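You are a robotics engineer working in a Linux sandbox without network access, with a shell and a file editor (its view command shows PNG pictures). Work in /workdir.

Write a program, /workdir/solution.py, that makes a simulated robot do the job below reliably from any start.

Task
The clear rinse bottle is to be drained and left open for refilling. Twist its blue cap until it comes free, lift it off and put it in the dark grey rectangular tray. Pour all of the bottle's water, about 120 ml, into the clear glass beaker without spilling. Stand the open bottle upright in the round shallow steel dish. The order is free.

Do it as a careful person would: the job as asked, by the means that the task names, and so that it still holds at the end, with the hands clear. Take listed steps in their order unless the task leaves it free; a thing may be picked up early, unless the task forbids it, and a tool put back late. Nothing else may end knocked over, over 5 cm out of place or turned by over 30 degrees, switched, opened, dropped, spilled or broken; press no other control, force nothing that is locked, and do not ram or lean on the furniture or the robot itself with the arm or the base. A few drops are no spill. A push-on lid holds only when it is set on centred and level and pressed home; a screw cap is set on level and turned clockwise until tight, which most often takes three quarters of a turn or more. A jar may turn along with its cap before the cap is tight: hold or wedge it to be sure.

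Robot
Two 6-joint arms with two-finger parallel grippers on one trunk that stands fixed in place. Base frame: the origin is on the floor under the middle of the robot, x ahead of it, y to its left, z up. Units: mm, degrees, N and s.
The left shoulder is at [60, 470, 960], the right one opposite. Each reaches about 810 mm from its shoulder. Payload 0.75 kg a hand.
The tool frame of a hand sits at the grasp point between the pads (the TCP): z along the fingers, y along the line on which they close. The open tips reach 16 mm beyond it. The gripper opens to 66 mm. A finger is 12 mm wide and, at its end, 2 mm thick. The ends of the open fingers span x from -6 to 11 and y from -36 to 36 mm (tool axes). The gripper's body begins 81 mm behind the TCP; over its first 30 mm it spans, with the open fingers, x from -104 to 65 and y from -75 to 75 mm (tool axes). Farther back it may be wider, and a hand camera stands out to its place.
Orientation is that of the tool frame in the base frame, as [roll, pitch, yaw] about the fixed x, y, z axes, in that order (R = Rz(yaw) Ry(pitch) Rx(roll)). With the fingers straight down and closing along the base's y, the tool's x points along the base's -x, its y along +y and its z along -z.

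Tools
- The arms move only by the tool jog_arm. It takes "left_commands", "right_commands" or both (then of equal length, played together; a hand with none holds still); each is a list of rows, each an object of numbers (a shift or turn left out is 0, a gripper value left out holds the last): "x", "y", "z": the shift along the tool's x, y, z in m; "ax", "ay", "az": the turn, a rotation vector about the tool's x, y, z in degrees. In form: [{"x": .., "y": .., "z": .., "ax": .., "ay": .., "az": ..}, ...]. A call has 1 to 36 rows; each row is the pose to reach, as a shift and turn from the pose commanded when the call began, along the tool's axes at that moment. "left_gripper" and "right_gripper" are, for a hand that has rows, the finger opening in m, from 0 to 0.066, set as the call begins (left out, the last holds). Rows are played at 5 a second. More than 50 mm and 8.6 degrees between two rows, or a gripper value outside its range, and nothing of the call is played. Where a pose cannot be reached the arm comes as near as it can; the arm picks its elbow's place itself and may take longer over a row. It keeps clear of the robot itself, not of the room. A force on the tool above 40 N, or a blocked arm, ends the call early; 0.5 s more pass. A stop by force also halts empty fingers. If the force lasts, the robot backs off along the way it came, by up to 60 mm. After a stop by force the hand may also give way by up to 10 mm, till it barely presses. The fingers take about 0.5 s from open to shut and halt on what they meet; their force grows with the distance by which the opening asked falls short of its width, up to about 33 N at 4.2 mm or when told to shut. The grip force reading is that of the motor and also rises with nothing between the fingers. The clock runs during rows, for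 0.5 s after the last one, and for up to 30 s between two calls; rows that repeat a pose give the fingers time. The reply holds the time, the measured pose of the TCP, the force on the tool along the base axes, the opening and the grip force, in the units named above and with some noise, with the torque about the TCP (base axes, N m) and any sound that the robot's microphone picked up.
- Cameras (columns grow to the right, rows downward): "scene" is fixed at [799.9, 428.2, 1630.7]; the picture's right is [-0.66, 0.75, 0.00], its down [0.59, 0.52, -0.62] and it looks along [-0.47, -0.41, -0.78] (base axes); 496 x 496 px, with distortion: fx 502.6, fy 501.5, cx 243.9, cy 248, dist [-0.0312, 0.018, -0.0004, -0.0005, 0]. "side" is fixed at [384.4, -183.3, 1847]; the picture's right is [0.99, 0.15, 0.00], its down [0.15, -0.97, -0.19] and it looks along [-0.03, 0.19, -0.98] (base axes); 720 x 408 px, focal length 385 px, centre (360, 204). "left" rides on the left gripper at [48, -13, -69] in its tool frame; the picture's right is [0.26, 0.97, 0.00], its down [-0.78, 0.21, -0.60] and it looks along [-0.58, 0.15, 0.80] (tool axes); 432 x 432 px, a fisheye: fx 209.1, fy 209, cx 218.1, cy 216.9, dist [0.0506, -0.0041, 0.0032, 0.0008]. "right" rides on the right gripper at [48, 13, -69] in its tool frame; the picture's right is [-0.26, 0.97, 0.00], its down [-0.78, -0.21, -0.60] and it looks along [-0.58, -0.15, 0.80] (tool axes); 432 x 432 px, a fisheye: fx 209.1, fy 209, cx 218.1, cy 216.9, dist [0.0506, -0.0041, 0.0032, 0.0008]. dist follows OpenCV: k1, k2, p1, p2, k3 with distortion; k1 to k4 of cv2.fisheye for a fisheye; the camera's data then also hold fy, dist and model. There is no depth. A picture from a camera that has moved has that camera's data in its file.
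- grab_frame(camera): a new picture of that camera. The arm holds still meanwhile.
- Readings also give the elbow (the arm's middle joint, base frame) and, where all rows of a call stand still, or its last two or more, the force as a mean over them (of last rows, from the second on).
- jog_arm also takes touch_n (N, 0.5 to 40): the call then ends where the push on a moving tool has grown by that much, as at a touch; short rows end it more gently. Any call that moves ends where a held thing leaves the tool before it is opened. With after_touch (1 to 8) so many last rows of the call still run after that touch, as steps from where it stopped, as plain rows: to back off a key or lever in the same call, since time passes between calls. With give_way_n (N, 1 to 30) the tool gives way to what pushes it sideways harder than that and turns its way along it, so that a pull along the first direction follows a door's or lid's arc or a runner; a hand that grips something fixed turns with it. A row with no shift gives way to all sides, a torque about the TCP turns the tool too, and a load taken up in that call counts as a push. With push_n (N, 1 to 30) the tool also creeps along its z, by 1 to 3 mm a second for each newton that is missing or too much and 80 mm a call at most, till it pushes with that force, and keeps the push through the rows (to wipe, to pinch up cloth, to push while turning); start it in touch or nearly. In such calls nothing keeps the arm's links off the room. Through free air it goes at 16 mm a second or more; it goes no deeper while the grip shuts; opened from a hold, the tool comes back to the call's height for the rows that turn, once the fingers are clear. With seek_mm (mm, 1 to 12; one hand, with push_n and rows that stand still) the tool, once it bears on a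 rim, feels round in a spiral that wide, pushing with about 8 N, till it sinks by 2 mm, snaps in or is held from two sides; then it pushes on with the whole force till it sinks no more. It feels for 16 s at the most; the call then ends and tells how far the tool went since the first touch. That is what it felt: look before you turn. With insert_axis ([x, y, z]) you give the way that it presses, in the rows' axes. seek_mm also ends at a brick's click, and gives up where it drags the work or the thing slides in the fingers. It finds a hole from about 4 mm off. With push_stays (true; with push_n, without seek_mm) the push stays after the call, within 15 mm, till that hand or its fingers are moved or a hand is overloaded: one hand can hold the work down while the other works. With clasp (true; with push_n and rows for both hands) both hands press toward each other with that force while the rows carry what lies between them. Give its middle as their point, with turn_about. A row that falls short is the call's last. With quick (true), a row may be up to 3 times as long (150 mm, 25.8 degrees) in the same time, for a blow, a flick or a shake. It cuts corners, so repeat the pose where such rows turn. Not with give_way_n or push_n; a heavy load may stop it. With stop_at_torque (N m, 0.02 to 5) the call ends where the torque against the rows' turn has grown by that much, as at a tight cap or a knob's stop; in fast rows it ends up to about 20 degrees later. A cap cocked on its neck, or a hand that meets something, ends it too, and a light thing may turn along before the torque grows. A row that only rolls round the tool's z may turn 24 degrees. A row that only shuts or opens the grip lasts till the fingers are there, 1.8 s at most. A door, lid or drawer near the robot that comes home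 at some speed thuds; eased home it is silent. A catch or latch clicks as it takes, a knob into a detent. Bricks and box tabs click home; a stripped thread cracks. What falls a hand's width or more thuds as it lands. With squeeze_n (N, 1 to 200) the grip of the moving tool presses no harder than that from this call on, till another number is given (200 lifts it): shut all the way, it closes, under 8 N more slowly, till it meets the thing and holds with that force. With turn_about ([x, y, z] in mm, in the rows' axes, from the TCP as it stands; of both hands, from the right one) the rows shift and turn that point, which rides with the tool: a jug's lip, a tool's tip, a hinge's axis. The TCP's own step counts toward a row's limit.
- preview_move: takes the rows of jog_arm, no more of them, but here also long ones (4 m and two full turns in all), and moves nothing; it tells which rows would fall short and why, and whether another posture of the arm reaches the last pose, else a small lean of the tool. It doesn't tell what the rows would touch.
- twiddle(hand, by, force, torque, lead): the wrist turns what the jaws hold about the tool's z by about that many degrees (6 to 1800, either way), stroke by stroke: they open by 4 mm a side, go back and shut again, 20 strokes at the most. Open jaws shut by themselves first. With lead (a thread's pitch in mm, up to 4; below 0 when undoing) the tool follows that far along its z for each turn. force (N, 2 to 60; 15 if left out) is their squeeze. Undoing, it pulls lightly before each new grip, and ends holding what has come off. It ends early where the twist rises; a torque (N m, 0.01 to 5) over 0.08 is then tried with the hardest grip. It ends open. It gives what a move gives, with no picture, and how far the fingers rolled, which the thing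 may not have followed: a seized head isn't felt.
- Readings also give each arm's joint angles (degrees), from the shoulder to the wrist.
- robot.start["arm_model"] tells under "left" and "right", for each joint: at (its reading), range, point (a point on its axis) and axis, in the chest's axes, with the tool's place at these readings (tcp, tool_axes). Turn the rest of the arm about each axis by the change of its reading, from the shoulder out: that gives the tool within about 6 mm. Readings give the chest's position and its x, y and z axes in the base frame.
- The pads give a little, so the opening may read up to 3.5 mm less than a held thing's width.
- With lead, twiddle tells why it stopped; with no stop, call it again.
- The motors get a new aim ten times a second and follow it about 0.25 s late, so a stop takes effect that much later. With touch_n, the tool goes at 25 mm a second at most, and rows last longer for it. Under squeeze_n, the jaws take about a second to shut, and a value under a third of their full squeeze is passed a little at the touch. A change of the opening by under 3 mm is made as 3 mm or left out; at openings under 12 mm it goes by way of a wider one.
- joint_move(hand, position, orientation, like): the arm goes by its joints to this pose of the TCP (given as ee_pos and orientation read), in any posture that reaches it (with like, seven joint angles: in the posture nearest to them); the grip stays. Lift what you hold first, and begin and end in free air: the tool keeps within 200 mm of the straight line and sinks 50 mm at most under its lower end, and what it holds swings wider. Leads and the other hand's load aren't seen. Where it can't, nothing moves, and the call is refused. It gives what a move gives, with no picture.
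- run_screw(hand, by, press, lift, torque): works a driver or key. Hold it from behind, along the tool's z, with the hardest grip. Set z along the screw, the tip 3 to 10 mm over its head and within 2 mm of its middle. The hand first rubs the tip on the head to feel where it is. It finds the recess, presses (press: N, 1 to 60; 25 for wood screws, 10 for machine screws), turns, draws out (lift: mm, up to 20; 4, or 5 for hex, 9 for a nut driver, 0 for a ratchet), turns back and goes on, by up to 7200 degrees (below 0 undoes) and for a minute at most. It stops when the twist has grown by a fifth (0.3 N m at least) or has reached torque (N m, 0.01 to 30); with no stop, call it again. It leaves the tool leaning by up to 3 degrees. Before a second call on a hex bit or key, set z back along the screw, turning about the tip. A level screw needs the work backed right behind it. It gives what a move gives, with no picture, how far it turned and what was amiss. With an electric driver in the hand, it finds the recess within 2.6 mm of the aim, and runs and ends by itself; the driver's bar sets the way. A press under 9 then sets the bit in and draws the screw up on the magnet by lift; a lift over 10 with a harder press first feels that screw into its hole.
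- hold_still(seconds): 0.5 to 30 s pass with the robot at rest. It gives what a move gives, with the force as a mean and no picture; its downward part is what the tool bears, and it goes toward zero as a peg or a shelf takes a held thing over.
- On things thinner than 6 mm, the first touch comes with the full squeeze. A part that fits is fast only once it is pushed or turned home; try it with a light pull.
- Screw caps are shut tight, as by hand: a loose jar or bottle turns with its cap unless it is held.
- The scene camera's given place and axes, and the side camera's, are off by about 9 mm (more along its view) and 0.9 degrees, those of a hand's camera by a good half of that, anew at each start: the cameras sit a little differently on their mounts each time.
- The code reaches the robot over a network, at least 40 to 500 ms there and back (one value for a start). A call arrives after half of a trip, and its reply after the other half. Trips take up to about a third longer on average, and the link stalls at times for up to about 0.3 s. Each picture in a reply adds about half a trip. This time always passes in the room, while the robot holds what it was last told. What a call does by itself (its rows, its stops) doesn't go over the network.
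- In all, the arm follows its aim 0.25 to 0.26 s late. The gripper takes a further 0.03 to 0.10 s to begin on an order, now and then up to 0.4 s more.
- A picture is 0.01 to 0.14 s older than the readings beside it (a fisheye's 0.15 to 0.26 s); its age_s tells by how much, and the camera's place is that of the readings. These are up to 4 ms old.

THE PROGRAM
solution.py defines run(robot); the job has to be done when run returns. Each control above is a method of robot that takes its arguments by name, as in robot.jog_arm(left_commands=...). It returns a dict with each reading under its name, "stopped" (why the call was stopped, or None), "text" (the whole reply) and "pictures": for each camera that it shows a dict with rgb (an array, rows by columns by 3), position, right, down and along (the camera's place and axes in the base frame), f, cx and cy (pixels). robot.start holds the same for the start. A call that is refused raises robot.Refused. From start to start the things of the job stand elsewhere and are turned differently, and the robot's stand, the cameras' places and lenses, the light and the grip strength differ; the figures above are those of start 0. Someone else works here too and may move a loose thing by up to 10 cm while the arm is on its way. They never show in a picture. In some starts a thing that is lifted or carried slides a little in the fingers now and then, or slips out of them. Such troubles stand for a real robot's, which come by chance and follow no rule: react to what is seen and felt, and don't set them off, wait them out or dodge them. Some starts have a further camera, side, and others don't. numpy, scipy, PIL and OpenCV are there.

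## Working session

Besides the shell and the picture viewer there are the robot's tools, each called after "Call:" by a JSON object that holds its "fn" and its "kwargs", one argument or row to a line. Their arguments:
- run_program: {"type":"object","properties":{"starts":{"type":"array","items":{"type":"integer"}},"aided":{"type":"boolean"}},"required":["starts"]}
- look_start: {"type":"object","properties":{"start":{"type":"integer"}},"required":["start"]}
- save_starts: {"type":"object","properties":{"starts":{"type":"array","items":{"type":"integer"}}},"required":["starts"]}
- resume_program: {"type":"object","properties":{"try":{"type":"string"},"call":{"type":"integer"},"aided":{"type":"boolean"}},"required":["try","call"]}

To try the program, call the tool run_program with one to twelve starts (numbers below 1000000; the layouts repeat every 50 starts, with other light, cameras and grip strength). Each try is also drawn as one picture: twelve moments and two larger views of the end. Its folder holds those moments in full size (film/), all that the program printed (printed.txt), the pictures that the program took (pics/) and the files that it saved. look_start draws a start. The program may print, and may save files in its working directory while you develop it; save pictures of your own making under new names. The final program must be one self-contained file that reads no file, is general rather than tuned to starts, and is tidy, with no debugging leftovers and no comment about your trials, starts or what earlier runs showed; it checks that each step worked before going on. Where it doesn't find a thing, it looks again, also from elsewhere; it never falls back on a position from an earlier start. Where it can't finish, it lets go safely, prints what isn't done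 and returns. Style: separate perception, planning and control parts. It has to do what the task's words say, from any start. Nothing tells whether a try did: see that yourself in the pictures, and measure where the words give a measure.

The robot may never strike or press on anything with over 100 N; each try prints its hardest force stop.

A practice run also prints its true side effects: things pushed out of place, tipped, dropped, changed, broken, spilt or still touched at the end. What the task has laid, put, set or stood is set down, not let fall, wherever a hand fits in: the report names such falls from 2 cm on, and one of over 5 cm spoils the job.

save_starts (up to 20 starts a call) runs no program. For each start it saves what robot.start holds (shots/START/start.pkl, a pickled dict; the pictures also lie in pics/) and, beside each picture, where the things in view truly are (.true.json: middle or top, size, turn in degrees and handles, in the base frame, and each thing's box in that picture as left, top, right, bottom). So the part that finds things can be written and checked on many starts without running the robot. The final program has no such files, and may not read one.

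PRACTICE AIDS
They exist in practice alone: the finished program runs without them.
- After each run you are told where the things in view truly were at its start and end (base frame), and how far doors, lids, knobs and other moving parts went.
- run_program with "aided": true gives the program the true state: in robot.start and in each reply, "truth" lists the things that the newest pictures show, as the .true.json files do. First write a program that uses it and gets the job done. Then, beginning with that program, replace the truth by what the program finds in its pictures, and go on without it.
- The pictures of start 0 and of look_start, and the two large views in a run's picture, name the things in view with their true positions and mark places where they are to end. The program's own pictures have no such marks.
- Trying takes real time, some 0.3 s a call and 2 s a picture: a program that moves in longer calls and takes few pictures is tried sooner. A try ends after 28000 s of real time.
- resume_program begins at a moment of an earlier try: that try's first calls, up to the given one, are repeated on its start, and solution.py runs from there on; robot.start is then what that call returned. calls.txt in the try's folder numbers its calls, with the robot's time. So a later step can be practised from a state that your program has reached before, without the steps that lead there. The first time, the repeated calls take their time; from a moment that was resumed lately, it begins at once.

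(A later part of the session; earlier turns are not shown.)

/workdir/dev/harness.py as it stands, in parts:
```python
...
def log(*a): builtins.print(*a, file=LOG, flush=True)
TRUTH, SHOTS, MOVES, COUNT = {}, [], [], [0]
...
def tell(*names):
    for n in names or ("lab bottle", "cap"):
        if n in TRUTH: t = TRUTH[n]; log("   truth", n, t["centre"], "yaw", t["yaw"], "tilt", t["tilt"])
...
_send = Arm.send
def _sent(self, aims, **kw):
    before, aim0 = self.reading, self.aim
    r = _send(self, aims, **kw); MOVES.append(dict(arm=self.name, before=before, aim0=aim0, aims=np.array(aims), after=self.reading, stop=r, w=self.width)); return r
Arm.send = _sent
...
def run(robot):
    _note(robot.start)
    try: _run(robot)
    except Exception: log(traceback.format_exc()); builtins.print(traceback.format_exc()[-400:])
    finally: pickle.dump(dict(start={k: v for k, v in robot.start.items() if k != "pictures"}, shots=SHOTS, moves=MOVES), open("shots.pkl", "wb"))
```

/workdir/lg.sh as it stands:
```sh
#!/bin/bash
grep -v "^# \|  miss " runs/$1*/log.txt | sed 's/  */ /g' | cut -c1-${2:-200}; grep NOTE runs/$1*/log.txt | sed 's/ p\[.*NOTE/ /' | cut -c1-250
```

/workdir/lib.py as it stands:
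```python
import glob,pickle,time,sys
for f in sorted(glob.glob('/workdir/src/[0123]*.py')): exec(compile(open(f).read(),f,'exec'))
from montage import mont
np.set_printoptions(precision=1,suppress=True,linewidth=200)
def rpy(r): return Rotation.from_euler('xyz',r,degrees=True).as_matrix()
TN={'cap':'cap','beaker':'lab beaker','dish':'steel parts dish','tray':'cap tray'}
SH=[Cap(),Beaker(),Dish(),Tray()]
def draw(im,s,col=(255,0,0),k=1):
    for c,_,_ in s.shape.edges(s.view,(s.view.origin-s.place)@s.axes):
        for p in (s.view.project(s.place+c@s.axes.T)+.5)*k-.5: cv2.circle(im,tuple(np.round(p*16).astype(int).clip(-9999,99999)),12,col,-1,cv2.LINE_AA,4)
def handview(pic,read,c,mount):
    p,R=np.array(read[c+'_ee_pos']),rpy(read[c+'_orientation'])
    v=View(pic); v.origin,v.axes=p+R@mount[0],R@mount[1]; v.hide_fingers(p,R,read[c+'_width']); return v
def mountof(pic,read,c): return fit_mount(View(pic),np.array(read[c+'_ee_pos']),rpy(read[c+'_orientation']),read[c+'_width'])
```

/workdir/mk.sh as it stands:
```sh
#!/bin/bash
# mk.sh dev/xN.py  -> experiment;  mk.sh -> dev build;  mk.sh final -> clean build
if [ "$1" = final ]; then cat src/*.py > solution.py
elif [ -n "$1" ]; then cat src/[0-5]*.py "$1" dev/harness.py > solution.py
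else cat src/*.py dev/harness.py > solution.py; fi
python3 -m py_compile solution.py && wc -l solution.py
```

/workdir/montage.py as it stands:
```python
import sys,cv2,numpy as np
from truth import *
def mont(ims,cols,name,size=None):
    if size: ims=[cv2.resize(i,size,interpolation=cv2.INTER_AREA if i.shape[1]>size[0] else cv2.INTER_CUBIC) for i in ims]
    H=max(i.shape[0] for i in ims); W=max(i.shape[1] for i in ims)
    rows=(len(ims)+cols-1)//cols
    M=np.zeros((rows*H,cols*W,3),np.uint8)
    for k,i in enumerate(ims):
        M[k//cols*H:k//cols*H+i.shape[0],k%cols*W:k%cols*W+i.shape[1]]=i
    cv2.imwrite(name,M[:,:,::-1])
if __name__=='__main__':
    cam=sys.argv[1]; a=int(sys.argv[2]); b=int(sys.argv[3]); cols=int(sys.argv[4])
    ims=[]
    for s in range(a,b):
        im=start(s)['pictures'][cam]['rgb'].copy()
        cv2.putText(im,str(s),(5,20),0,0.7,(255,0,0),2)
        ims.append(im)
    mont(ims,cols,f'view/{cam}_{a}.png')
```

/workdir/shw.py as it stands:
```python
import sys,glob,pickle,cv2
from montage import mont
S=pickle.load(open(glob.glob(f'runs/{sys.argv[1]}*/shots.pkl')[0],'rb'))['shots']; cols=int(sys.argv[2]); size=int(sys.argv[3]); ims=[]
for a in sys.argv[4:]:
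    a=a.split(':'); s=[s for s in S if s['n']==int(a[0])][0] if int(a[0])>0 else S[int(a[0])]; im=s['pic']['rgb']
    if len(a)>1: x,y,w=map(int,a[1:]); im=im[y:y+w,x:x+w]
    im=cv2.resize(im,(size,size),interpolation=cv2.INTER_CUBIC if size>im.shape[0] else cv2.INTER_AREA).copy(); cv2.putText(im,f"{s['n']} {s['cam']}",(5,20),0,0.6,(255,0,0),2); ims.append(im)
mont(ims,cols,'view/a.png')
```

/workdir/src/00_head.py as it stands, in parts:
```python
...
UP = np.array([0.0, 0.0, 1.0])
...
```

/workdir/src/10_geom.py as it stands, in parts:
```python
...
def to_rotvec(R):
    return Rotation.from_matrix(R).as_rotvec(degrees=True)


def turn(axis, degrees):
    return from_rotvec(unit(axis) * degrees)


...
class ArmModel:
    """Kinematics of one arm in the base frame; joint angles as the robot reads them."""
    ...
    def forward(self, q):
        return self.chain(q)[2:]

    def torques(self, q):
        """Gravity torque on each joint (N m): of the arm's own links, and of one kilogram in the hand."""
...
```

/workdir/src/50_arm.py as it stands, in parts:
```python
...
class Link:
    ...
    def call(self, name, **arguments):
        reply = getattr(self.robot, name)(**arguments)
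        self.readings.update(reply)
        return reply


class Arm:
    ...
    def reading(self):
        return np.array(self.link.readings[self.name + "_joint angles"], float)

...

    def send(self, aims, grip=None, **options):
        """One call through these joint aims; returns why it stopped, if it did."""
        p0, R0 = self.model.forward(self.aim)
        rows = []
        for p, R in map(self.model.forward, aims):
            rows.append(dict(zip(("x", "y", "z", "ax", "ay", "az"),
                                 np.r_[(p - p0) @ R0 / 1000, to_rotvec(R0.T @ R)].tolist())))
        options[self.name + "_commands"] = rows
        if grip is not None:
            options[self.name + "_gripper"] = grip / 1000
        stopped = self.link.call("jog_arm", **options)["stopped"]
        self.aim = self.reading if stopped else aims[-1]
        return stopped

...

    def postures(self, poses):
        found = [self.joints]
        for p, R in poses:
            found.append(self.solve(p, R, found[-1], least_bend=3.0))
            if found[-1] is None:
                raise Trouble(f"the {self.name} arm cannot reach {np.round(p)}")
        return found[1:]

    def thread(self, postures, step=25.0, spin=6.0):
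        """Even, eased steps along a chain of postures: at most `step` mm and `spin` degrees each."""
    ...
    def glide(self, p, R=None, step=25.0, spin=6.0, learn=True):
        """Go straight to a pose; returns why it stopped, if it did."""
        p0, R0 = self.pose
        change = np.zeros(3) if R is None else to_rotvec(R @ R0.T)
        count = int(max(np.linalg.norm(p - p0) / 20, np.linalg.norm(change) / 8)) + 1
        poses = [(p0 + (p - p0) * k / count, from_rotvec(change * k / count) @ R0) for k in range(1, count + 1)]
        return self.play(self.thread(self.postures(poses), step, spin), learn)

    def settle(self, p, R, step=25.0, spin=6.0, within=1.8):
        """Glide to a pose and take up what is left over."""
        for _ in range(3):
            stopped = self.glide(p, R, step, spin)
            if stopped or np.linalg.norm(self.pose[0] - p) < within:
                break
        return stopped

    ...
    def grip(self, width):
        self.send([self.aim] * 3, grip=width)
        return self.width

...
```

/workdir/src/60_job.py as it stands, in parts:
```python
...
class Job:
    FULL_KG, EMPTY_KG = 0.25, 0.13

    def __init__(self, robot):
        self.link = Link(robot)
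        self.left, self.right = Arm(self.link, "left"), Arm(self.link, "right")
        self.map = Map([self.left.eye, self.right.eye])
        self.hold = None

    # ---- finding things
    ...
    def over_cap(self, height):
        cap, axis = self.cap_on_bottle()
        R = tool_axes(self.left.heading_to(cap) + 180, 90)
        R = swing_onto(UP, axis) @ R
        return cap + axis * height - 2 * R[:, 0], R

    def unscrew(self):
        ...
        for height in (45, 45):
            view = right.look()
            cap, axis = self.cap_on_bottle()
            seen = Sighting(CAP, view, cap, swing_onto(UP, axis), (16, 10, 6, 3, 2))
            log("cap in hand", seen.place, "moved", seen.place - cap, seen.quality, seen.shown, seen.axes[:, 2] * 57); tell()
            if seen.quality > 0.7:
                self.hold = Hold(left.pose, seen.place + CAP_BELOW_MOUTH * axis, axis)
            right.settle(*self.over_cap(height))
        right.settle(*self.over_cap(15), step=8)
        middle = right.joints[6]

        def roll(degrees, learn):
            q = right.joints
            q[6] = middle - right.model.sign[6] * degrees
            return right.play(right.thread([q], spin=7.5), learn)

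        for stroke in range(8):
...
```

```bash
cd /workdir; grep "^# \(3[4-9]\|4[0-6]\|6[2-7]\) " runs/009*/log.txt | cut -c1-140; python3 - <<'E'
import pickle,numpy as np
np.set_printoptions(precision=2,suppress=True,linewidth=200)
D=pickle.load(open('/workdir/runs/009_start5/shots.pkl','rb'))
for s in D['shots']:
    if s['n'] in (31,33,69,84): print(s['n'],s['read']['left_ee_pos'],s['read']['left_joint angles'],s['read']['right_ee_pos'],s['errors'])
E
```

```text
# 34 jog_arm  49.3  r n3 p[375.4 -132.9 1075.7] q[46.9 22.6 0.0 55.6 0.0 102.5 -71.0] F[10.8 12.1 3.8] w66.0 g0.1 
# 35 jog_arm  51.3  r n7 p[375.5 -133.3 1045.9] q[46.8 21.4 0.0 63.2 0.1 96.0 -71.6] F[16.1 18.3 7.1] w66.0 g0.0 
# 36 jog_arm  53.7  r n9 p[375.3 -134.0 1046.5] q[46.7 21.4 0.0 63.2 0.3 96.3 -37.0] F[1.6 2.6 -5.3] w66.0 g0.1 
# 37 jog_arm  55.1  r n3 p[375.3 -134.9 1046.7] q[46.7 21.3 0.0 63.2 0.1 96.4 -36.7] F[11.6 11.3 4.3] w45.8 g33.0 
# 38 jog_arm  58.7  r n15 p[375.5 -135.8 1047.1] q[46.6 21.1 0.0 63.4 0.0 96.2 -106.6] F[-3.0 -1.6 -2.2] w45.8 g32.6 
# 39 jog_arm  60.1  r n3 p[375.3 -135.5 1047.6] q[46.6 21.1 0.0 63.4 0.1 96.2 -106.9] F[1.4 2.5 -2.8] w57.7 g0.0 
# 40 jog_arm  63.7  r n15 p[374.9 -135.5 1048.8] q[46.7 21.0 0.0 63.3 0.0 96.3 -36.5] F[5.7 5.4 -1.6] w57.7 g0.1 
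# 41 jog_arm  65.1  r n3 p[375.3 -135.6 1048.8] q[46.7 21.0 0.0 63.4 0.0 96.2 -36.5] F[13.1 13.5 6.7] w45.5 g33.1 
# 42 jog_arm  68.8  r n15 p[375.5 -136.3 1049.6] q[46.7 20.9 0.0 63.3 -0.1 96.4 -106.5] F[6.2 7.1 1.0] w45.5 g32.9 
# 43 jog_arm  70.4  r n3 p[375.0 -136.6 1049.8] q[46.7 20.9 0.0 63.2 -0.1 96.6 -106.4] F[-6.0 -6.7 -4.2] w57.5 g0.1 
# 44 jog_arm  74.0  r n15 p[374.7 -135.4 1050.1] q[46.7 20.8 0.0 63.3 0.0 96.3 -36.5] F[0.8 1.5 -4.1] w57.5 g0.1 
# 45 jog_arm  75.4  r n3 p[374.5 -136.0 1050.4] q[46.7 20.8 0.0 63.2 0.0 96.5 -36.4] F[-1.4 -2.4 -0.4] w45.3 g33.2 
# 46 jog_arm  79.0  r n15 p[374.8 -136.0 1050.5] q[46.7 20.8 0.0 63.3 -0.1 96.3 -106.4] F[8.2 7.7 4.0] w45.3 g33.1 
# 62 jog_arm  120.8  r n15 p[374.9 -135.8 1053.3] q[46.7 20.4 0.0 63.3 0.1 96.2 -106.6] F[7.9 8.4 5.0] w45.3 g33.2 
# 63 jog_arm  122.6  r n3 p[374.5 -136.3 1052.1] q[46.7 20.4 0.0 63.5 0.1 96.1 -106.6] F[-5.2 -5.1 -4.7] w58.2 g0.0 
# 64 jog_arm  126.2  r n15 p[374.6 -136.0 1052.4] q[46.7 20.4 0.0 63.5 0.1 96.0 -36.7] F[3.7 4.7 1.2] w58.2 g0.1 
# 65 jog_arm  127.6  r n3 p[375.0 -136.3 1052.5] q[46.6 20.4 0.0 63.5 0.0 96.0 -36.7] F[3.4 3.8 1.2] w44.9 g33.2 
# 66 jog_arm  131.2  r n15 p[374.6 -136.1 1052.9] q[46.6 20.4 0.0 63.5 0.1 96.1 -106.8] F[2.8 4.0 0.7] w44.9 g32.4 
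# 67 jog_arm  133.4  r n8 p[374.3 -136.3 1065.5] q[46.7 20.4 0.0 61.0 0.1 98.2 -106.8] F[-12.8 -14.9 -10.2] w44.9 g33.4 
31 [400.1, -145.7, 975.4] [61.4, 40.6, 0.0, 76.7, 3.6, -16.8, -7.1] [376.6, -131.8, 1114.3] [-0.15 -0.19  0.   -0.78 -0.22  0.06  0.24  0.01 -0.26 -0.02 -0.06  0.1  -0.05]
33 [400.2, -145.9, 975.6] [61.4, 40.6, 0.0, 76.6, 3.6, -16.8, -7.1] [375.1, -131.3, 1076.4] [-0.15 -0.19  0.   -0.78 -0.22  0.06  0.24  0.01 -0.26 -0.02 -0.06  0.1  -0.05]
69 [399.6, -148.1, 966.7] [61.5, 41.6, 0.0, 76.2, 3.1, -16.9, -6.8] [374.7, -135.9, 1111.5] [-0.15 -0.19  0.   -0.78 -0.22  0.06  0.24  0.01 -0.26 -0.02 -0.06  0.1  -0.05]
84 [399.7, -147.9, 965.7] [61.5, 41.7, 0.0, 76.2, 3.2, -16.9, -6.8] [339.2, -238.7, 1018.4] [-0.31 -0.35  0.   -0.38  0.07 -0.43  0.1   0.08 -0.28 -0.02 -0.1   0.07  0.02]
```

```bash
cd /workdir; python3 - <<'E'
s=open('src/50_arm.py').read()
a=s.index('    def send(self'); b=s.index('    def postures(self')
s=s[:a]+'''    def row(self, start, aim):
        """Shift (m) and turn (degrees) from one joint aim to another, in the first one's tool axes."""
        (p0, R0), (p, R) = self.model.forward(start), self.model.forward(aim)
        return np.r_[(p - p0) @ R0 / 1000, to_rotvec(R0.T @ R)]

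    def send(self, aims, grip=None):
        """Play these joint aims, a row each; returns why the robot stopped, if it did."""
        steps = []
        for start, aim in zip([self.aim] + aims, aims):
            row = self.row(start, aim)
            count = int(max(np.linalg.norm(row[:3]) / 0.046, np.linalg.norm(row[3:]) / 8.2)) + 1
            steps += list(np.linspace(start, aim, count + 1)[1:])
        for part in np.array_split(steps, (len(steps) + 35) // 36):
            rows = [dict(zip(("x", "y", "z", "ax", "ay", "az"), self.row(self.aim, aim).tolist())) for aim in part]
            arguments = {self.name + "_commands": rows}
            if grip is not None:
                arguments[self.name + "_gripper"] = grip / 1000
            stopped = self.link.call("jog_arm", **arguments)["stopped"]
            self.aim = self.reading if stopped else part[-1]
            if stopped:
                return stopped
        return None

    def play(self, postures, learn=True):
        """Run through true postures, each joint aimed ahead by its lag; returns why it stopped, if it did.

        The aims end in the middle of the friction's play, where the joints do not creep.
        """
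        last = self.reading
        lead, way, aims = last - self.aim, np.full(7, -1), []
        for q in postures:
            q = q - self.eye.errors[:7]
            lag = self.lag(q)
            for j in np.flatnonzero(np.abs(q - last) > 0.1):
                way[j], last[j] = q[j] < last[j], q[j]
                lead[j] = lag[way[j], j]
            aims.append(q - lead)
        stopped = self.send(aims + aims[-1:] * 2 + [q - lag.mean(0)])
        if learn and not stopped:
            for j in np.flatnonzero(way >= 0):
                self.learnt[way[j], j] += self.LEARNING[j] * np.clip(self.reading[j] - q[j], -1.0, 1.0)
        return stopped

'''+s[b:]
open('src/50_arm.py','w').write(s)
s=open('src/60_job.py').read()
a=s.index('        right.settle(*self.over_cap(15), step=8)'); b=s.index('        tell()\n        before')
s=s[:a]+'''        right.settle(*self.over_cap(14), step=8)
        for stroke in range(8):
            if stroke:
                right.grip(58)
            p, R = self.over_cap(14 + min(5.0, 0.8 * stroke))
            right.glide(p, R @ turn(UP, 35), spin=7.5)
            log("cap width", right.grip(0))
            q = right.joints
            q[6] -= 70 * right.model.sign[6]
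            right.play(right.thread([q], spin=7.5), learn=False)
'''+s[b:]
s=s.replace("FULL_KG, EMPTY_KG = 0.25, 0.13","FULL_KG, EMPTY_KG = 0.2, 0.08")
open('src/60_job.py','w').write(s)
s=open('dev/harness.py').read()
s=s.replace("r = _send(self, aims, **kw); MOVES.append(dict(","r = _send(self, aims, **kw); MOVES.append(dict(load=self.load, ")
s=s.replace("except Exception: log(traceback.format_exc()); builtins.print(traceback.format_exc()[-400:])","except Exception: log('CRASH', traceback.format_exc().replace('\\n', ' | ')[-700:]); builtins.print(traceback.format_exc()[-120:])")
open('dev/harness.py','w').write(s)
E
./mk.sh
```

```text
1062 solution.py
```

Call:
{"fn": "run_program", "kwargs": {
  "starts": [5],
  "aided": true
}}

```text
start 5: the program ran to its end; ended at 261 s after 120 calls; force stops 4, the hardest at 40 N; side effects: nut dish was pushed out of place; picture: runs/010_start5/film.png
truly, at the start (base frame, mm): lab bottle middle [374.0, -30.0, 848.0], turned 144.0 degrees; cap middle [374.0, -30.0, 909.0], turned 144.0 degrees; cap tray top [327.0, -394.0, 784.0], turned 84.0 degrees; lab beaker middle [429.0, -159.0, 827.0], turned 46.0 degrees; nut dish top [463.0, 280.0, 794.0], turned -2.0 degrees; cap tray middle [327.0, -394.0, 792.0], turned 84.0 degrees; steel parts dish middle [463.0, 280.0, 801.0], turned -2.0 degrees; nut driver middle [580.0, -300.0, 795.0], turned -82.0 degrees; felt wiping block middle [590.0, 190.0, 789.0], turned -80.0 degrees
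truly, at the end (base frame, mm): lab bottle middle [458.0, 293.0, 848.0], turned 178.0 degrees; cap middle [328.0, -396.0, 797.0], turned -160.0 degrees; cap tray top [327.0, -394.0, 784.0], turned 84.0 degrees; lab beaker middle [429.0, -159.0, 827.0], turned 46.0 degrees; nut dish top [432.0, 397.0, 794.0], turned -13.0 degrees; suspension bush middle [600.0, 310.0, 800.0], turned -90.0 degrees; steel parts dish middle [432.0, 397.0, 801.0], turned -13.0 degrees; suspension bush middle [600.0, 375.0, 800.0], turned -90.0 degrees; felt wiping block middle [590.0, 190.0, 789.0], turned -80.0 degrees; suspension bush middle [600.0, 440.0, 800.0], turned -90.0 degrees; left bench drawer middle [429.0, 300.0, 673.0], slid to 0.0 (shut 0.0, open 340.0); parts scale tare button middle [744.0, 305.0, 799.0], slid to -0.0 (shut 0.0, open 2.0); parts scale middle [830.0, 360.0, 789.0], turned -90.0 degrees; marking paint tin middle [780.0, 70.0, 796.0], turned -90.0 degrees; index card middle [610.0, -80.0, 781.0], turned -87.0 degrees; press ram middle [760.0, 600.0, 985.0], slid to -0.0 (shut 0.0, open 58.0)
truly, parts that move: right bench drawer slides from 0 (shut) to 340 (open) mm: 0 at the start, 0 to 0 on the way, 0 at the end; scan button slides from 0 (shut) to 3 (open) mm: -0 at the start, -0 to -0 on the way, -0 at the end; left bench drawer slides from 0 (shut) to 340 (open) mm: 0 at the start, 0 to 0 on the way, 0 at the end; parts scale tare button slides from 0 (shut) to 2 (open) mm: -0 at the start, -0 to -0 on the way, -0 at the end; press ram slides from 0 (shut) to 58 (open) mm: -0 at the start, -0 to -0 on the way, -0 at the end
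```

```bash
cd /workdir; ./lg.sh 010 190 | tail -n +22; grep "  miss " runs/010*/log.txt | sed 's/  */ /g' | cut -c1-70 | tail -12;  grep grab_frame runs/010*/log.txt | awk '{printf "%s:%s ",$2,$4}'
```

```text
cap in hand [ 379.3 -133.8 1037.5] moved [ 0.5 -0.2 -0.3] 1.0 1.0 [-0.4 -1.9 57. ]
 truth lab bottle [374.0, -129.0, 970.0] yaw 140.0 tilt 0
 truth cap [374.0, -129.0, 1031.0] yaw 140.0 tilt 0
cap width 45.8
cap width 45.5
cap width 44.6
cap width 45.8
cap width 45.8
cap width 44.4
cap width 45.8
cap width 45.8
 truth lab bottle [377.0, -129.0, 973.0] yaw 140.0 tilt 0
 truth cap [377.0, -128.0, 1038.0] yaw -22.0 tilt 1
left moved [0. 0. 0.]
 truth lab bottle [376.0, -129.0, 973.0] yaw 140.0 tilt 0
 truth cap [377.0, -128.0, 1096.0] yaw -21.0 tilt 0
cap in right [ 0.9 -0.4 13.1] 0.9926374280774916 0.6271186440677966
 truth cap [326.0, -398.0, 963.0] yaw -160.0 tilt 0
 seen tray [ 327.6 -406.4 813.7] q0.61 shown0.72 sur 1.9 2.8 -> [ 329. -400.9 805.3] err [ 2. -6.9]
cap in right [ 1. -0.4 13.2] 0.967023076237859 0.6271186440677966
 truth cap [324.0, -398.0, 863.0] yaw -160.0 tilt 0
 seen tray [ 333.3 -394. 809. ] q1.00 shown0.61 sur 1.2 2.4 -> [ 331.3 -399.1 805.3] err [ 4.3 -5.1]
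lowered True
 seen tray [ 333.7 -396.9 806.9] q0.93 shown0.91 sur 0.5 1.5 -> [ 332.4 -397.7 805.3] err [ 5.4 -3.7]
 truth cap [328.0, -396.0, 797.0] yaw -160.0 tilt 0
 truth cap tray [327.0, -394.0, 792.0] yaw 84.0 tilt 0
 seen beaker [ 435.5 -157. 881.9] q0.70 shown1.00 sur 1.7 3.2 -> [ 431.9 -162.5 875.1] err [ 2.9 -3.5]
tip 60 [ 0.6 -1. -2.7] mouth [14.7 9.1 75.5]
 seen beaker [ 432.8 -166.4 873.3] q0.83 shown1.00 sur 0.5 2.5 -> [ 433.1 -162.7 874.9] err [ 4.1 -3.7]
 truth lab bottle [496.0, -117.0, 914.0] yaw 129.0 tilt 59
 truth lab beaker [429.0, -159.0, 827.0] yaw 46.0 tilt 0
tip 75 [ 0.5 -0.3 -0.7] mouth [11.2 7.1 68.2]
 truth lab bottle [501.0, -117.0, 924.0] yaw 123.0 tilt 74
tip 90 [0.5 3.8 7.6] mouth [10.2 7.2 67.1]
 truth lab bottle [500.0, -117.0, 922.0] yaw 123.0 tilt 73
tip 105 [-0.3 -2.1 21.5] mouth [ 3.3 0.2 59.5]
 truth lab bottle [496.0, -131.0, 952.0] yaw 111.0 tilt 103
tip 120 [-0.2 -1.1 17.7] mouth [ 0. -1.9 54.3]
 truth lab bottle [489.0, -140.0, 964.0] yaw 106.0 tilt 118
tip 135 [ 2.5 0.3 18.2] mouth [-0.4 -3. 52.2]
 truth lab bottle [479.0, -151.0, 977.0] yaw 102.0 tilt 132
tip 0 [ 37.8 19.1 -49.5] mouth [ 9.8 7. 53.3]
lowered True
 truth lab bottle [458.0, 294.0, 848.0] yaw 178.0 tilt 0
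 truth steel parts dish [432.0, 397.0, 801.0] yaw -13.0 tilt 0
 truth lab bottle [458.0, 293.0, 848.0] yaw 178.0 tilt 0
 truth steel parts dish [432.0, 397.0, 801.0] yaw -13.0 tilt 0
# 92 jog_arm  199.3  l n23  ['stops so far: 1, the hardest at 40 N', 'stopped in row 5 (left hand): the force on the tool passed its limit at 40 N (the readings are from after the stop); the commanded pose is now the measured one']
# 94 jog_arm  203.9  l n19  ['stops so far: 1, the hardest at 40 N']
# 95 jog_arm  208.3  l n19  ['stops so far: 1, the hardest at 40 N']
# 97 jog_arm  214.0  l n24  ['stops so far: 1, the hardest at 40 N']
# 99 jog_arm  219.6  l n24  ['stops so far: 1, the hardest at 40 N']
# 101 hold_still  223.6  NOTE ['stops so far: 1, the hardest at 40 N']
# 103 jog_arm  228.4  l n22  ['stops so far: 2, the hardest at 40 N', 'stopped in row 20 (left hand): the force on the tool passed its limit at 40 N (the readings are from after the stop); the commanded pose is now the measured one']
# 104 jog_arm  229.6  l n23  ['stops so far: 3, the hardest at 40 N', 'stopped in row 3 (left hand): the force on the tool passed its limit at 40 N (the readings are from after the stop); the commanded pose is now the measured one']
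# 105 jog_arm  231.0  l n22  ['stops so far: 4, the hardest at 40 N', 'stopped in row 4 (left hand): the force on the tool passed its limit at 40 N (the readings are from after the stop); the commanded pose is now the measured one']
# 106 joint_move  232.8  r n0  ['stops so far: 4, the hardest at 40 N']
# 110 jog_arm  239.8  l n29  ['stops so far: 4, the hardest at 40 N']
# 111 jog_arm  246.3  l n29  ['stops so far: 4, the hardest at 40 N']
# 112 jog_arm  248.2  l n6  ['stops so far: 4, the hardest at 40 N']
# 113 jog_arm  249.8  l n5  ['stops so far: 4, the hardest at 40 N']
# 114 jog_arm  251.4  l n5  ['stops so far: 4, the hardest at 40 N']
# 115 jog_arm  253.0  l n5  ['stops so far: 4, the hardest at 40 N']
# 116 jog_arm  254.6  l n5  ['stops so far: 4, the hardest at 40 N']
# 118 jog_arm  256.2  l n3  ['stops so far: 4, the hardest at 40 N']
# 119 jog_arm  260.6  l n19  ['stops so far: 4, the hardest at 40 N']
 miss [ 1.6 -0.3 4.4] [ 0.2 -0.4 -0. ] at [ 333.8 -398.7 812.6]
 miss [-1.2 0.2 -2.2] [-0.1 0.1 -0. ] at [ 332.2 -397.8 947.8]
 miss [1.1 0.5 2.6] [-0.2 -0.2 -0.1] at [ 466.6 -162.2 966.1]
 miss [ 19.4 -418.6 -75.1] [ 61.5 -47.5 -39.3] at [ 505.3 -135. 899.2]
 miss [ 19.4 -412.5 -29.5] [ 60.2 -46.6 -38.8] at [ 505.3 -128.9 891.9
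 miss [-1.1 -6.9 3.2] [-1.2 -0.4 -0.6] at [484.8 276.7 868.5]
 miss [-0. -3.4 0.4] [-0.9 0.3 -0.4] at [485.8 280.2 865.8]
 miss [ 0.9 -2.5 2.9] [-1.2 -0.2 -0. ] at [486.8 281.2 868.3]
 miss [-0.6 -1.6 0.9] [-0.8 0.2 -0.1] at [485.2 282. 862.2]
 miss [-0.7 -0.9 2.4] [-0.9 0.1 0.1] at [485.1 282.8 860.7]
 miss [-1.6 -1.2 2.8] [-0.9 -0.1 0.1] at [484.2 282.5 858.1]
 miss [-0.6 0.9 0.8] [-0.4 -0.1 0.1] at [484. 283.2 948.3]
3:left 5:left 6:right 8:left 10:right 12:right 14:right 16:left 18:left 20:left 22:left 30:right 32:right 69:right 73:right 75:right 84:right 86:right 89:right 91:right 93:right 96:right 98:right 100:right 102:right 107:right 108:left 109:scene 117:right 120:right 
```

View /workdir/runs/010_start5/film.png

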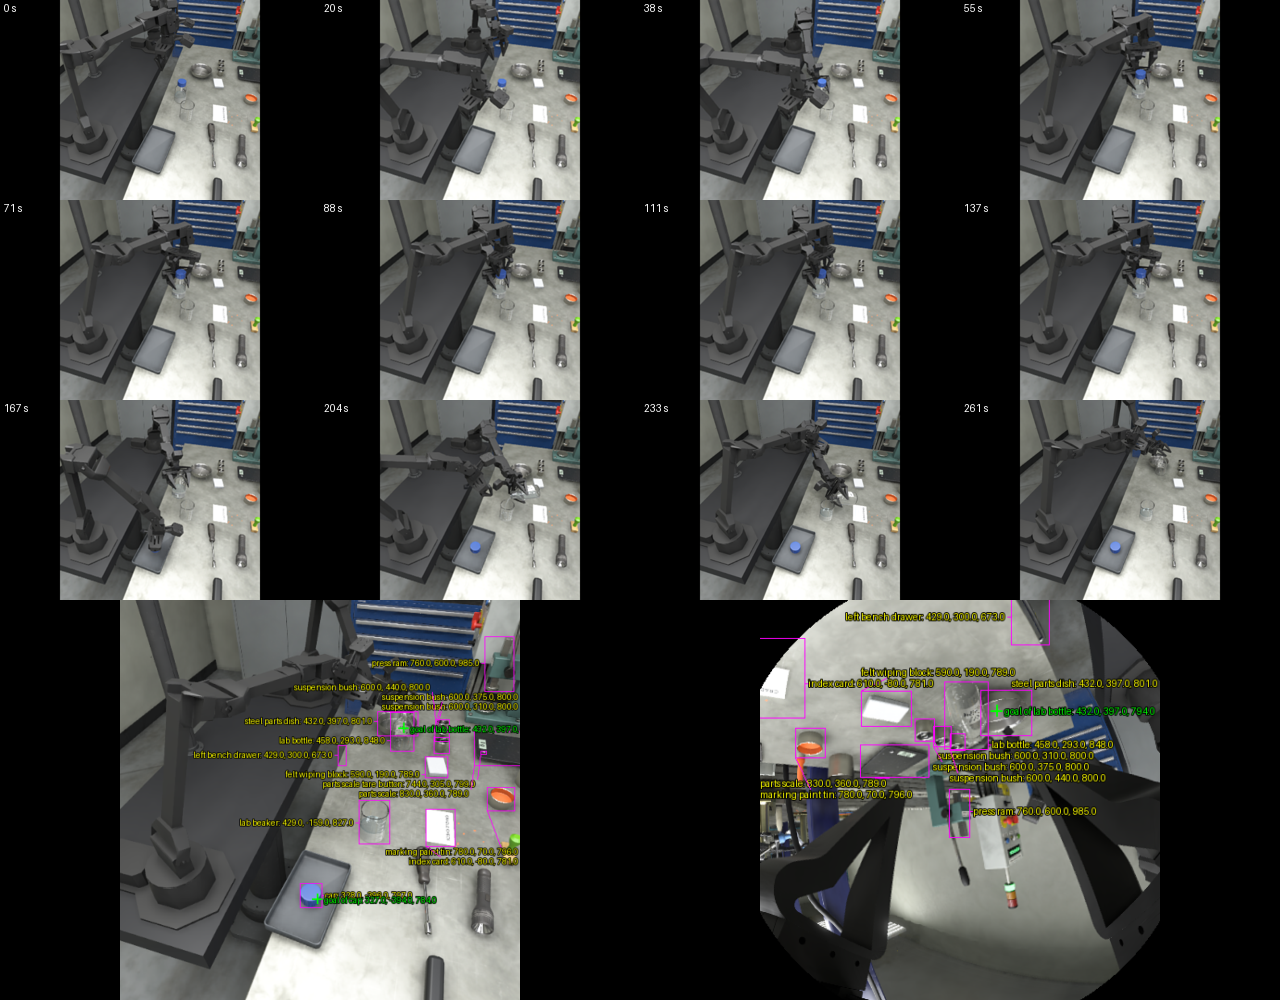

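```bash
cd /workdir; grep "^# \(8[78]\|9[0-9]\|10[1-5]\|11[01]\) jog" runs/010*/log.txt | cut -c1-130; python3 - <<'E'
import pickle,numpy as np
np.set_printoptions(precision=2,suppress=True,linewidth=200)
D=pickle.load(open('/workdir/runs/010_start5/shots.pkl','rb'))
for m in D['moves']:
    if m['stop']: print('before',m['before'],'aim0',m['aim0'],'after',m['after'],len(m['aims'])); print(m['aims'][:6] if len(m['aims'])<30 else m['aims'][16:22]); 
E
python3 shw.py 010 4 400 86 89 93 96 98 100 102 109
```

```text
# 87 jog_arm  186.4  l n12 p[477.4 -154.3 960.9] q[56.3 51.7 0.0 58.1 1.8 -9.2 -4.2] F[3.1 -4.2 -4.7] w61.4 g33.0 
# 88 jog_arm  192.1  l n25 p[512.3 -133.8 913.3] q[53.3 57.0 0.0 56.9 2.8 -12.9 -65.0] F[0.8 -1.8 -5.7] w61.4 g32.8 
# 90 jog_arm  197.6  l n22 p[514.8 -135.2 919.9] q[53.3 57.0 0.0 55.7 4.3 -11.9 -81.4] F[3.8 -4.4 -5.7] w61.4 g32.9 
# 92 jog_arm  199.3  l n23 p[513.9 -135.1 919.0] q[53.3 57.0 0.0 55.9 3.1 -12.0 -80.1] F[-6.2 7.8 -0.1] w61.4 g32.9 NOTE ['stops s
# 94 jog_arm  203.9  l n19 p[513.6 -141.8 933.0] q[53.6 57.2 0.0 53.8 3.7 -11.8 -98.5] F[-17.8 22.0 1.6] w61.4 g32.5 NOTE ['stops 
# 95 jog_arm  208.3  l n19 p[509.5 -147.9 941.9] q[54.1 57.1 0.0 52.6 1.9 -11.2 -109.4] F[15.4 -20.3 -8.5] w61.2 g33.2 NOTE ['stop
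# 97 jog_arm  214.0  l n24 p[501.9 -156.5 949.7] q[55.0 56.9 0.0 50.9 4.3 -8.6 -126.8] F[2.5 -4.4 -5.4] w61.2 g32.6 NOTE ['stops s
# 99 jog_arm  219.6  l n24 p[493.8 -166.1 959.3] q[55.8 57.0 0.0 48.8 3.7 -6.5 -141.2] F[-10.6 13.1 -3.8] w61.2 g33.0 NOTE ['stops
# 103 jog_arm  228.4  l n22 p[514.9 -135.1 909.0] q[53.3 58.0 0.0 55.4 3.5 -11.6 -84.4] F[-9.4 10.3 1.2] w61.2 g32.5 NOTE ['stops 
# 104 jog_arm  229.6  l n23 p[514.8 -126.3 894.2] q[52.9 57.9 0.0 58.3 4.0 -13.9 -83.7] F[-13.1 15.8 -0.1] w61.2 g32.8 NOTE ['stop
# 105 jog_arm  231.0  l n22 p[515.2 -119.7 885.7] q[52.6 57.7 0.0 60.5 3.6 -16.2 -81.8] F[-13.6 17.0 1.0] w61.2 g32.5 NOTE ['stops
# 110 jog_arm  239.8  l n29 p[505.0 101.8 877.8] q[42.2 38.3 0.0 112.4 9.0 -55.4 -43.7] F[10.4 -10.2 -15.3] w61.2 g32.8 NOTE ['sto
# 111 jog_arm  246.3  l n29 p[489.9 292.3 865.2] q[23.5 29.7 0.0 137.2 2.6 -67.0 -4.3] F[5.0 -5.3 -9.5] w61.2 g32.5 NOTE ['stops s
before [ 53.3  57.    0.   55.7   4.3 -11.9 -81.4] aim0 [ 53.24  54.11   0.    55.26   2.99 -12.56 -80.45] after [ 53.3  57.    0.   55.9   3.1 -12.  -80.1] 23
[[ 53.23  54.04   0.    55.34   3.66 -12.55 -81.01]
 [ 53.21  52.35   0.    55.49   3.24 -12.55 -80.62]
 [ 53.19  52.28   0.    55.58   2.79 -12.54 -80.2 ]
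 [ 53.19  52.34   0.    55.53   2.75 -12.55 -81.2 ]
 [ 53.2   52.42   0.    55.45   2.75 -12.56 -82.01]
 [ 53.21  56.05   0.    54.85   2.75 -12.57 -82.9 ]]
before [  55.8   57.     0.    48.7    3.6   -6.6 -141. ] aim0 [  55.91   55.94    0.     48.74    2.91   -6.97 -140.27] after [ 53.3  58.    0.   55.4   3.5 -11.6 -84.4] 43
[[ 53.18  55.21   0.    54.99   2.87 -12.82 -89.1 ]
 [ 53.11  54.69   0.    55.46   2.87 -11.63 -84.42]
 [ 53.07  54.2    0.    55.89   2.87 -11.57 -79.68]
 [ 53.06  53.77   0.    56.29   2.87 -11.54 -74.92]
 [ 53.08  56.62   0.    56.66   2.87 -13.17 -70.16]
 [ 53.14  56.83   0.    56.99   2.87 -13.71 -65.42]]
before [ 53.3  58.    0.   55.4   3.5 -11.6 -84.4] aim0 [ 53.3  58.    0.   55.4   3.5 -11.6 -84.4] after [ 52.9  57.9   0.   58.3   4.  -13.9 -83.7] 45
[[ 47.77  36.66   0.    94.28   8.64 -37.07 -64.03]
 [ 47.15  35.23   0.    97.07   8.95 -38.67 -61.79]
 [ 46.49  33.79   0.    99.87   9.26 -40.24 -59.44]
 [ 45.77  32.31   0.   102.65   9.54 -41.71 -56.96]
 [ 44.98  30.81   0.   105.41   9.8  -43.09 -54.37]
 [ 44.14  29.3    0.   108.13  10.03 -44.38 -51.69]]
before [ 52.9  57.9   0.   58.3   4.  -13.9 -83.7] aim0 [ 52.9  57.9   0.   58.3   4.  -13.9 -83.7] after [ 52.6  57.7   0.   60.5   3.6 -16.2 -81.8] 43
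[[ 46.92  38.54   0.    97.07   8.33 -41.4  -61.02]
 [ 46.24  37.35   0.    99.83   8.59 -43.19 -58.59]
 [ 45.52  36.15   0.   102.6    8.84 -44.95 -56.07]
 [ 44.74  34.95   0.   105.35   9.07 -46.65 -53.46]
 [ 43.89  33.74   0.   108.05   9.26 -48.24 -50.71]
 [ 42.99  32.54   0.   110.7    9.41 -49.74 -47.9 ]]
```

View /workdir/view/a.png

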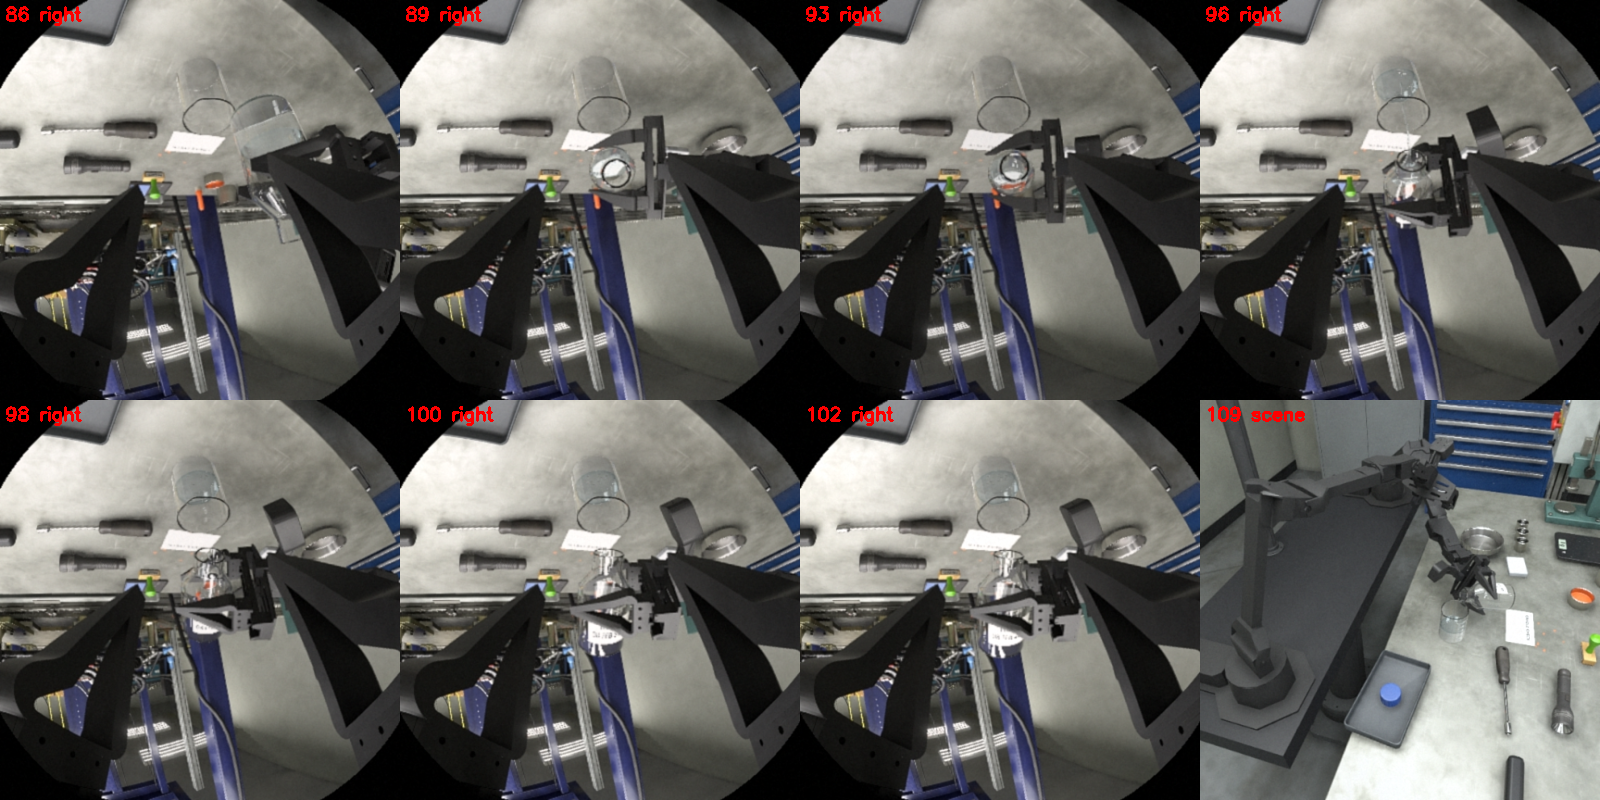

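```bash
cd /workdir; cat > t_lag2.py <<'E'
from lib import *
D=pickle.load(open(glob.glob(f'runs/{sys.argv[1]}*/shots.pkl')[0],'rb')); arm=sys.argv[2]
np.set_printoptions(precision=2)
m=ArmModel(D['start']['arm_model'][arm],np.array(D['start']['chest position']))
for mv in D['moves'][int(sys.argv[3]):]:
    if mv['arm']!=arm or len(mv['aims'])<4: continue
    A=mv['aims']; t,pay=m.torques(mv['after'])
    print('moved',(mv['after']-mv['before'])[[1,3,5]],'lag',(mv['after']-A[-2])[[1,3,5]],'half',(A[-2]-A[-1])[[1,3,5]],'rest',(mv['after']-A[-1])[[1,3,5]],'tq',t[[1,3]].round(1),mv['load'],'STOP' if mv['stop'] else '')
E
python3 t_lag2.py 010 left 0
```

```text
moved [ 11.1   6.7 -31.7] lag [-0.25  0.04  0.81] half [ 1.02  0.46 -0.31] rest [0.77 0.5  0.5 ] tq [6.3 3.5] 0.0 
moved [ 9.3 -4.6 -6.9] lag [-0.17  0.73  0.69] half [ 1.2  -0.4  -0.36] rest [1.03 0.33 0.32] tq [7.1 3.3] 0.0 
moved [ 14.3 -16.3   2.3] lag [ 0.2   0.7  -0.01] half [ 1.33 -0.4   0.38] rest [1.54 0.3  0.37] tq [8.6 3.4] 0.0 
moved [-0.2  0.   0. ] lag [2.67 0.25 0.75] half [-1.26  0.04 -0.36] rest [1.41 0.29 0.39] tq [8.6 3.4] 0.0 
moved [ 8.1 -1.3 -7. ] lag [0.09 0.7  0.6 ] half [ 1.28 -0.37 -0.38] rest [1.37 0.34 0.23] tq [8.8 3. ] 0.0 
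moved [-16.5   0.3  15.9] lag [3.34 1.1  0.15] half [-1.35 -0.48  0.4 ] rest [1.99 0.61 0.56] tq [8.3 3.8] 0.2 
moved [ 13.4 -24.8  11.7] lag [0.69 1.43 0.25] half [ 1.47 -0.46  0.42] rest [2.16 0.97 0.66] tq [9.9 4.3] 0.2 
moved [ 11.9 -19.2   7.8] lag [0.74 1.33 0.21] half [ 1.6  -0.51  0.41] rest [2.34 0.82 0.62] tq [10.9  4.5] 0.2 
moved [ 5.3 -1.2 -3.7] lag [4.64 0.74 0.47] half [-1.66 -0.48  0.41] rest [2.98 0.25 0.88] tq [11.1  4.4] 0.2 
moved [ 0.  -1.2  1. ] lag [1.04 0.77 0.28] half [ 1.85 -0.33  0.38] rest [2.89 0.44 0.66] tq [11.1  4.4] 0.2 
moved [ 0.   0.2 -0.1] lag [-0.5   2.34  1.15] half [ 1.77 -0.26 -0.38] rest [1.27 2.07 0.77] tq [11.1  4.4] 0.2 STOP
moved [ 0.1 -3.3  0.8] lag [ 3.31  0.69 -0.6 ] half [-1.77 -0.27  0.38] rest [ 1.54  0.42 -0.22] tq [11.2  4.5] 0.2 
moved [-0.2 -1.7  2.6] lag [ 2.72  0.67 -0.36] half [-1.42 -0.21  0.52] rest [1.3  0.47 0.15] tq [11.3  4.6] 0.2 
moved [ 0.1 -2.1  2.1] lag [-0.03  0.24 -0.11] half [ 1.09 -0.18  0.58] rest [1.06 0.06 0.47] tq [11.3  4.6] 0.2 
moved [ 1.   6.7 -5. ] lag [ 5.77 -2.29 -1.8 ] half [ 1.34  0.   -0.56] rest [ 7.11 -2.29 -2.36] tq [11.2  4.4] 0.08 STOP
moved [-0.1  2.9 -2.3] lag [ 52.59 -79.59  29.45] half [-0.96 -0.09  0.56] rest [ 51.63 -79.68  30.01] tq [11.1  4.3] 0.08 STOP
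moved [-0.2  2.2 -2.3] lag [ 41.72 -78.32  38.85] half [-1.   -0.14  0.56] rest [ 40.72 -78.47  39.4 ] tq [11.   4.3] 0.08 STOP
moved [-28.1  76.8 -50.9] lag [ 1.4  -0.23  0.18] half [-1.03 -0.19 -0.56] rest [ 0.37 -0.42 -0.38] tq [6.3 1.6] 0.08 
moved [0.  0.  0.8] lag [ 0.4  -0.37 -0.14] half [-0.02 -0.12  0.46] rest [ 0.38 -0.49  0.33] tq [6.3 1.6] 0.08 
moved [-0.1  0.  -0.5] lag [ 0.31 -0.5   0.29] half [-0.03 -0.05 -0.44] rest [ 0.28 -0.56 -0.15] tq [6.3 1.6] 0.08 
moved [ 0.9  0.1 -0.5] lag [-0.76 -0.54  0.4 ] half [ 1.04  0.2  -0.39] rest [ 0.28 -0.34  0.01] tq [6.3 1.5] 0.08 
moved [ 0.4  0.  -0.5] lag [-1.03 -0.18  0.43] half [ 1.04 -0.01 -0.39] rest [ 0.01 -0.19  0.04] tq [6.3 1.5] 0.08 
moved [ 0.7  0.  -0.9] lag [-1.01 -0.03  0.04] half [ 1.05 -0.01 -0.39] rest [ 0.04 -0.03 -0.34] tq [6.3 1.4] 0.08 
moved [-19.9   1.9  17.8] lag [ 0.87 -0.12 -0.67] half [-0.97 -0.06  0.37] rest [-0.1  -0.18 -0.3 ] tq [5.5 2.7] 0.0 
```

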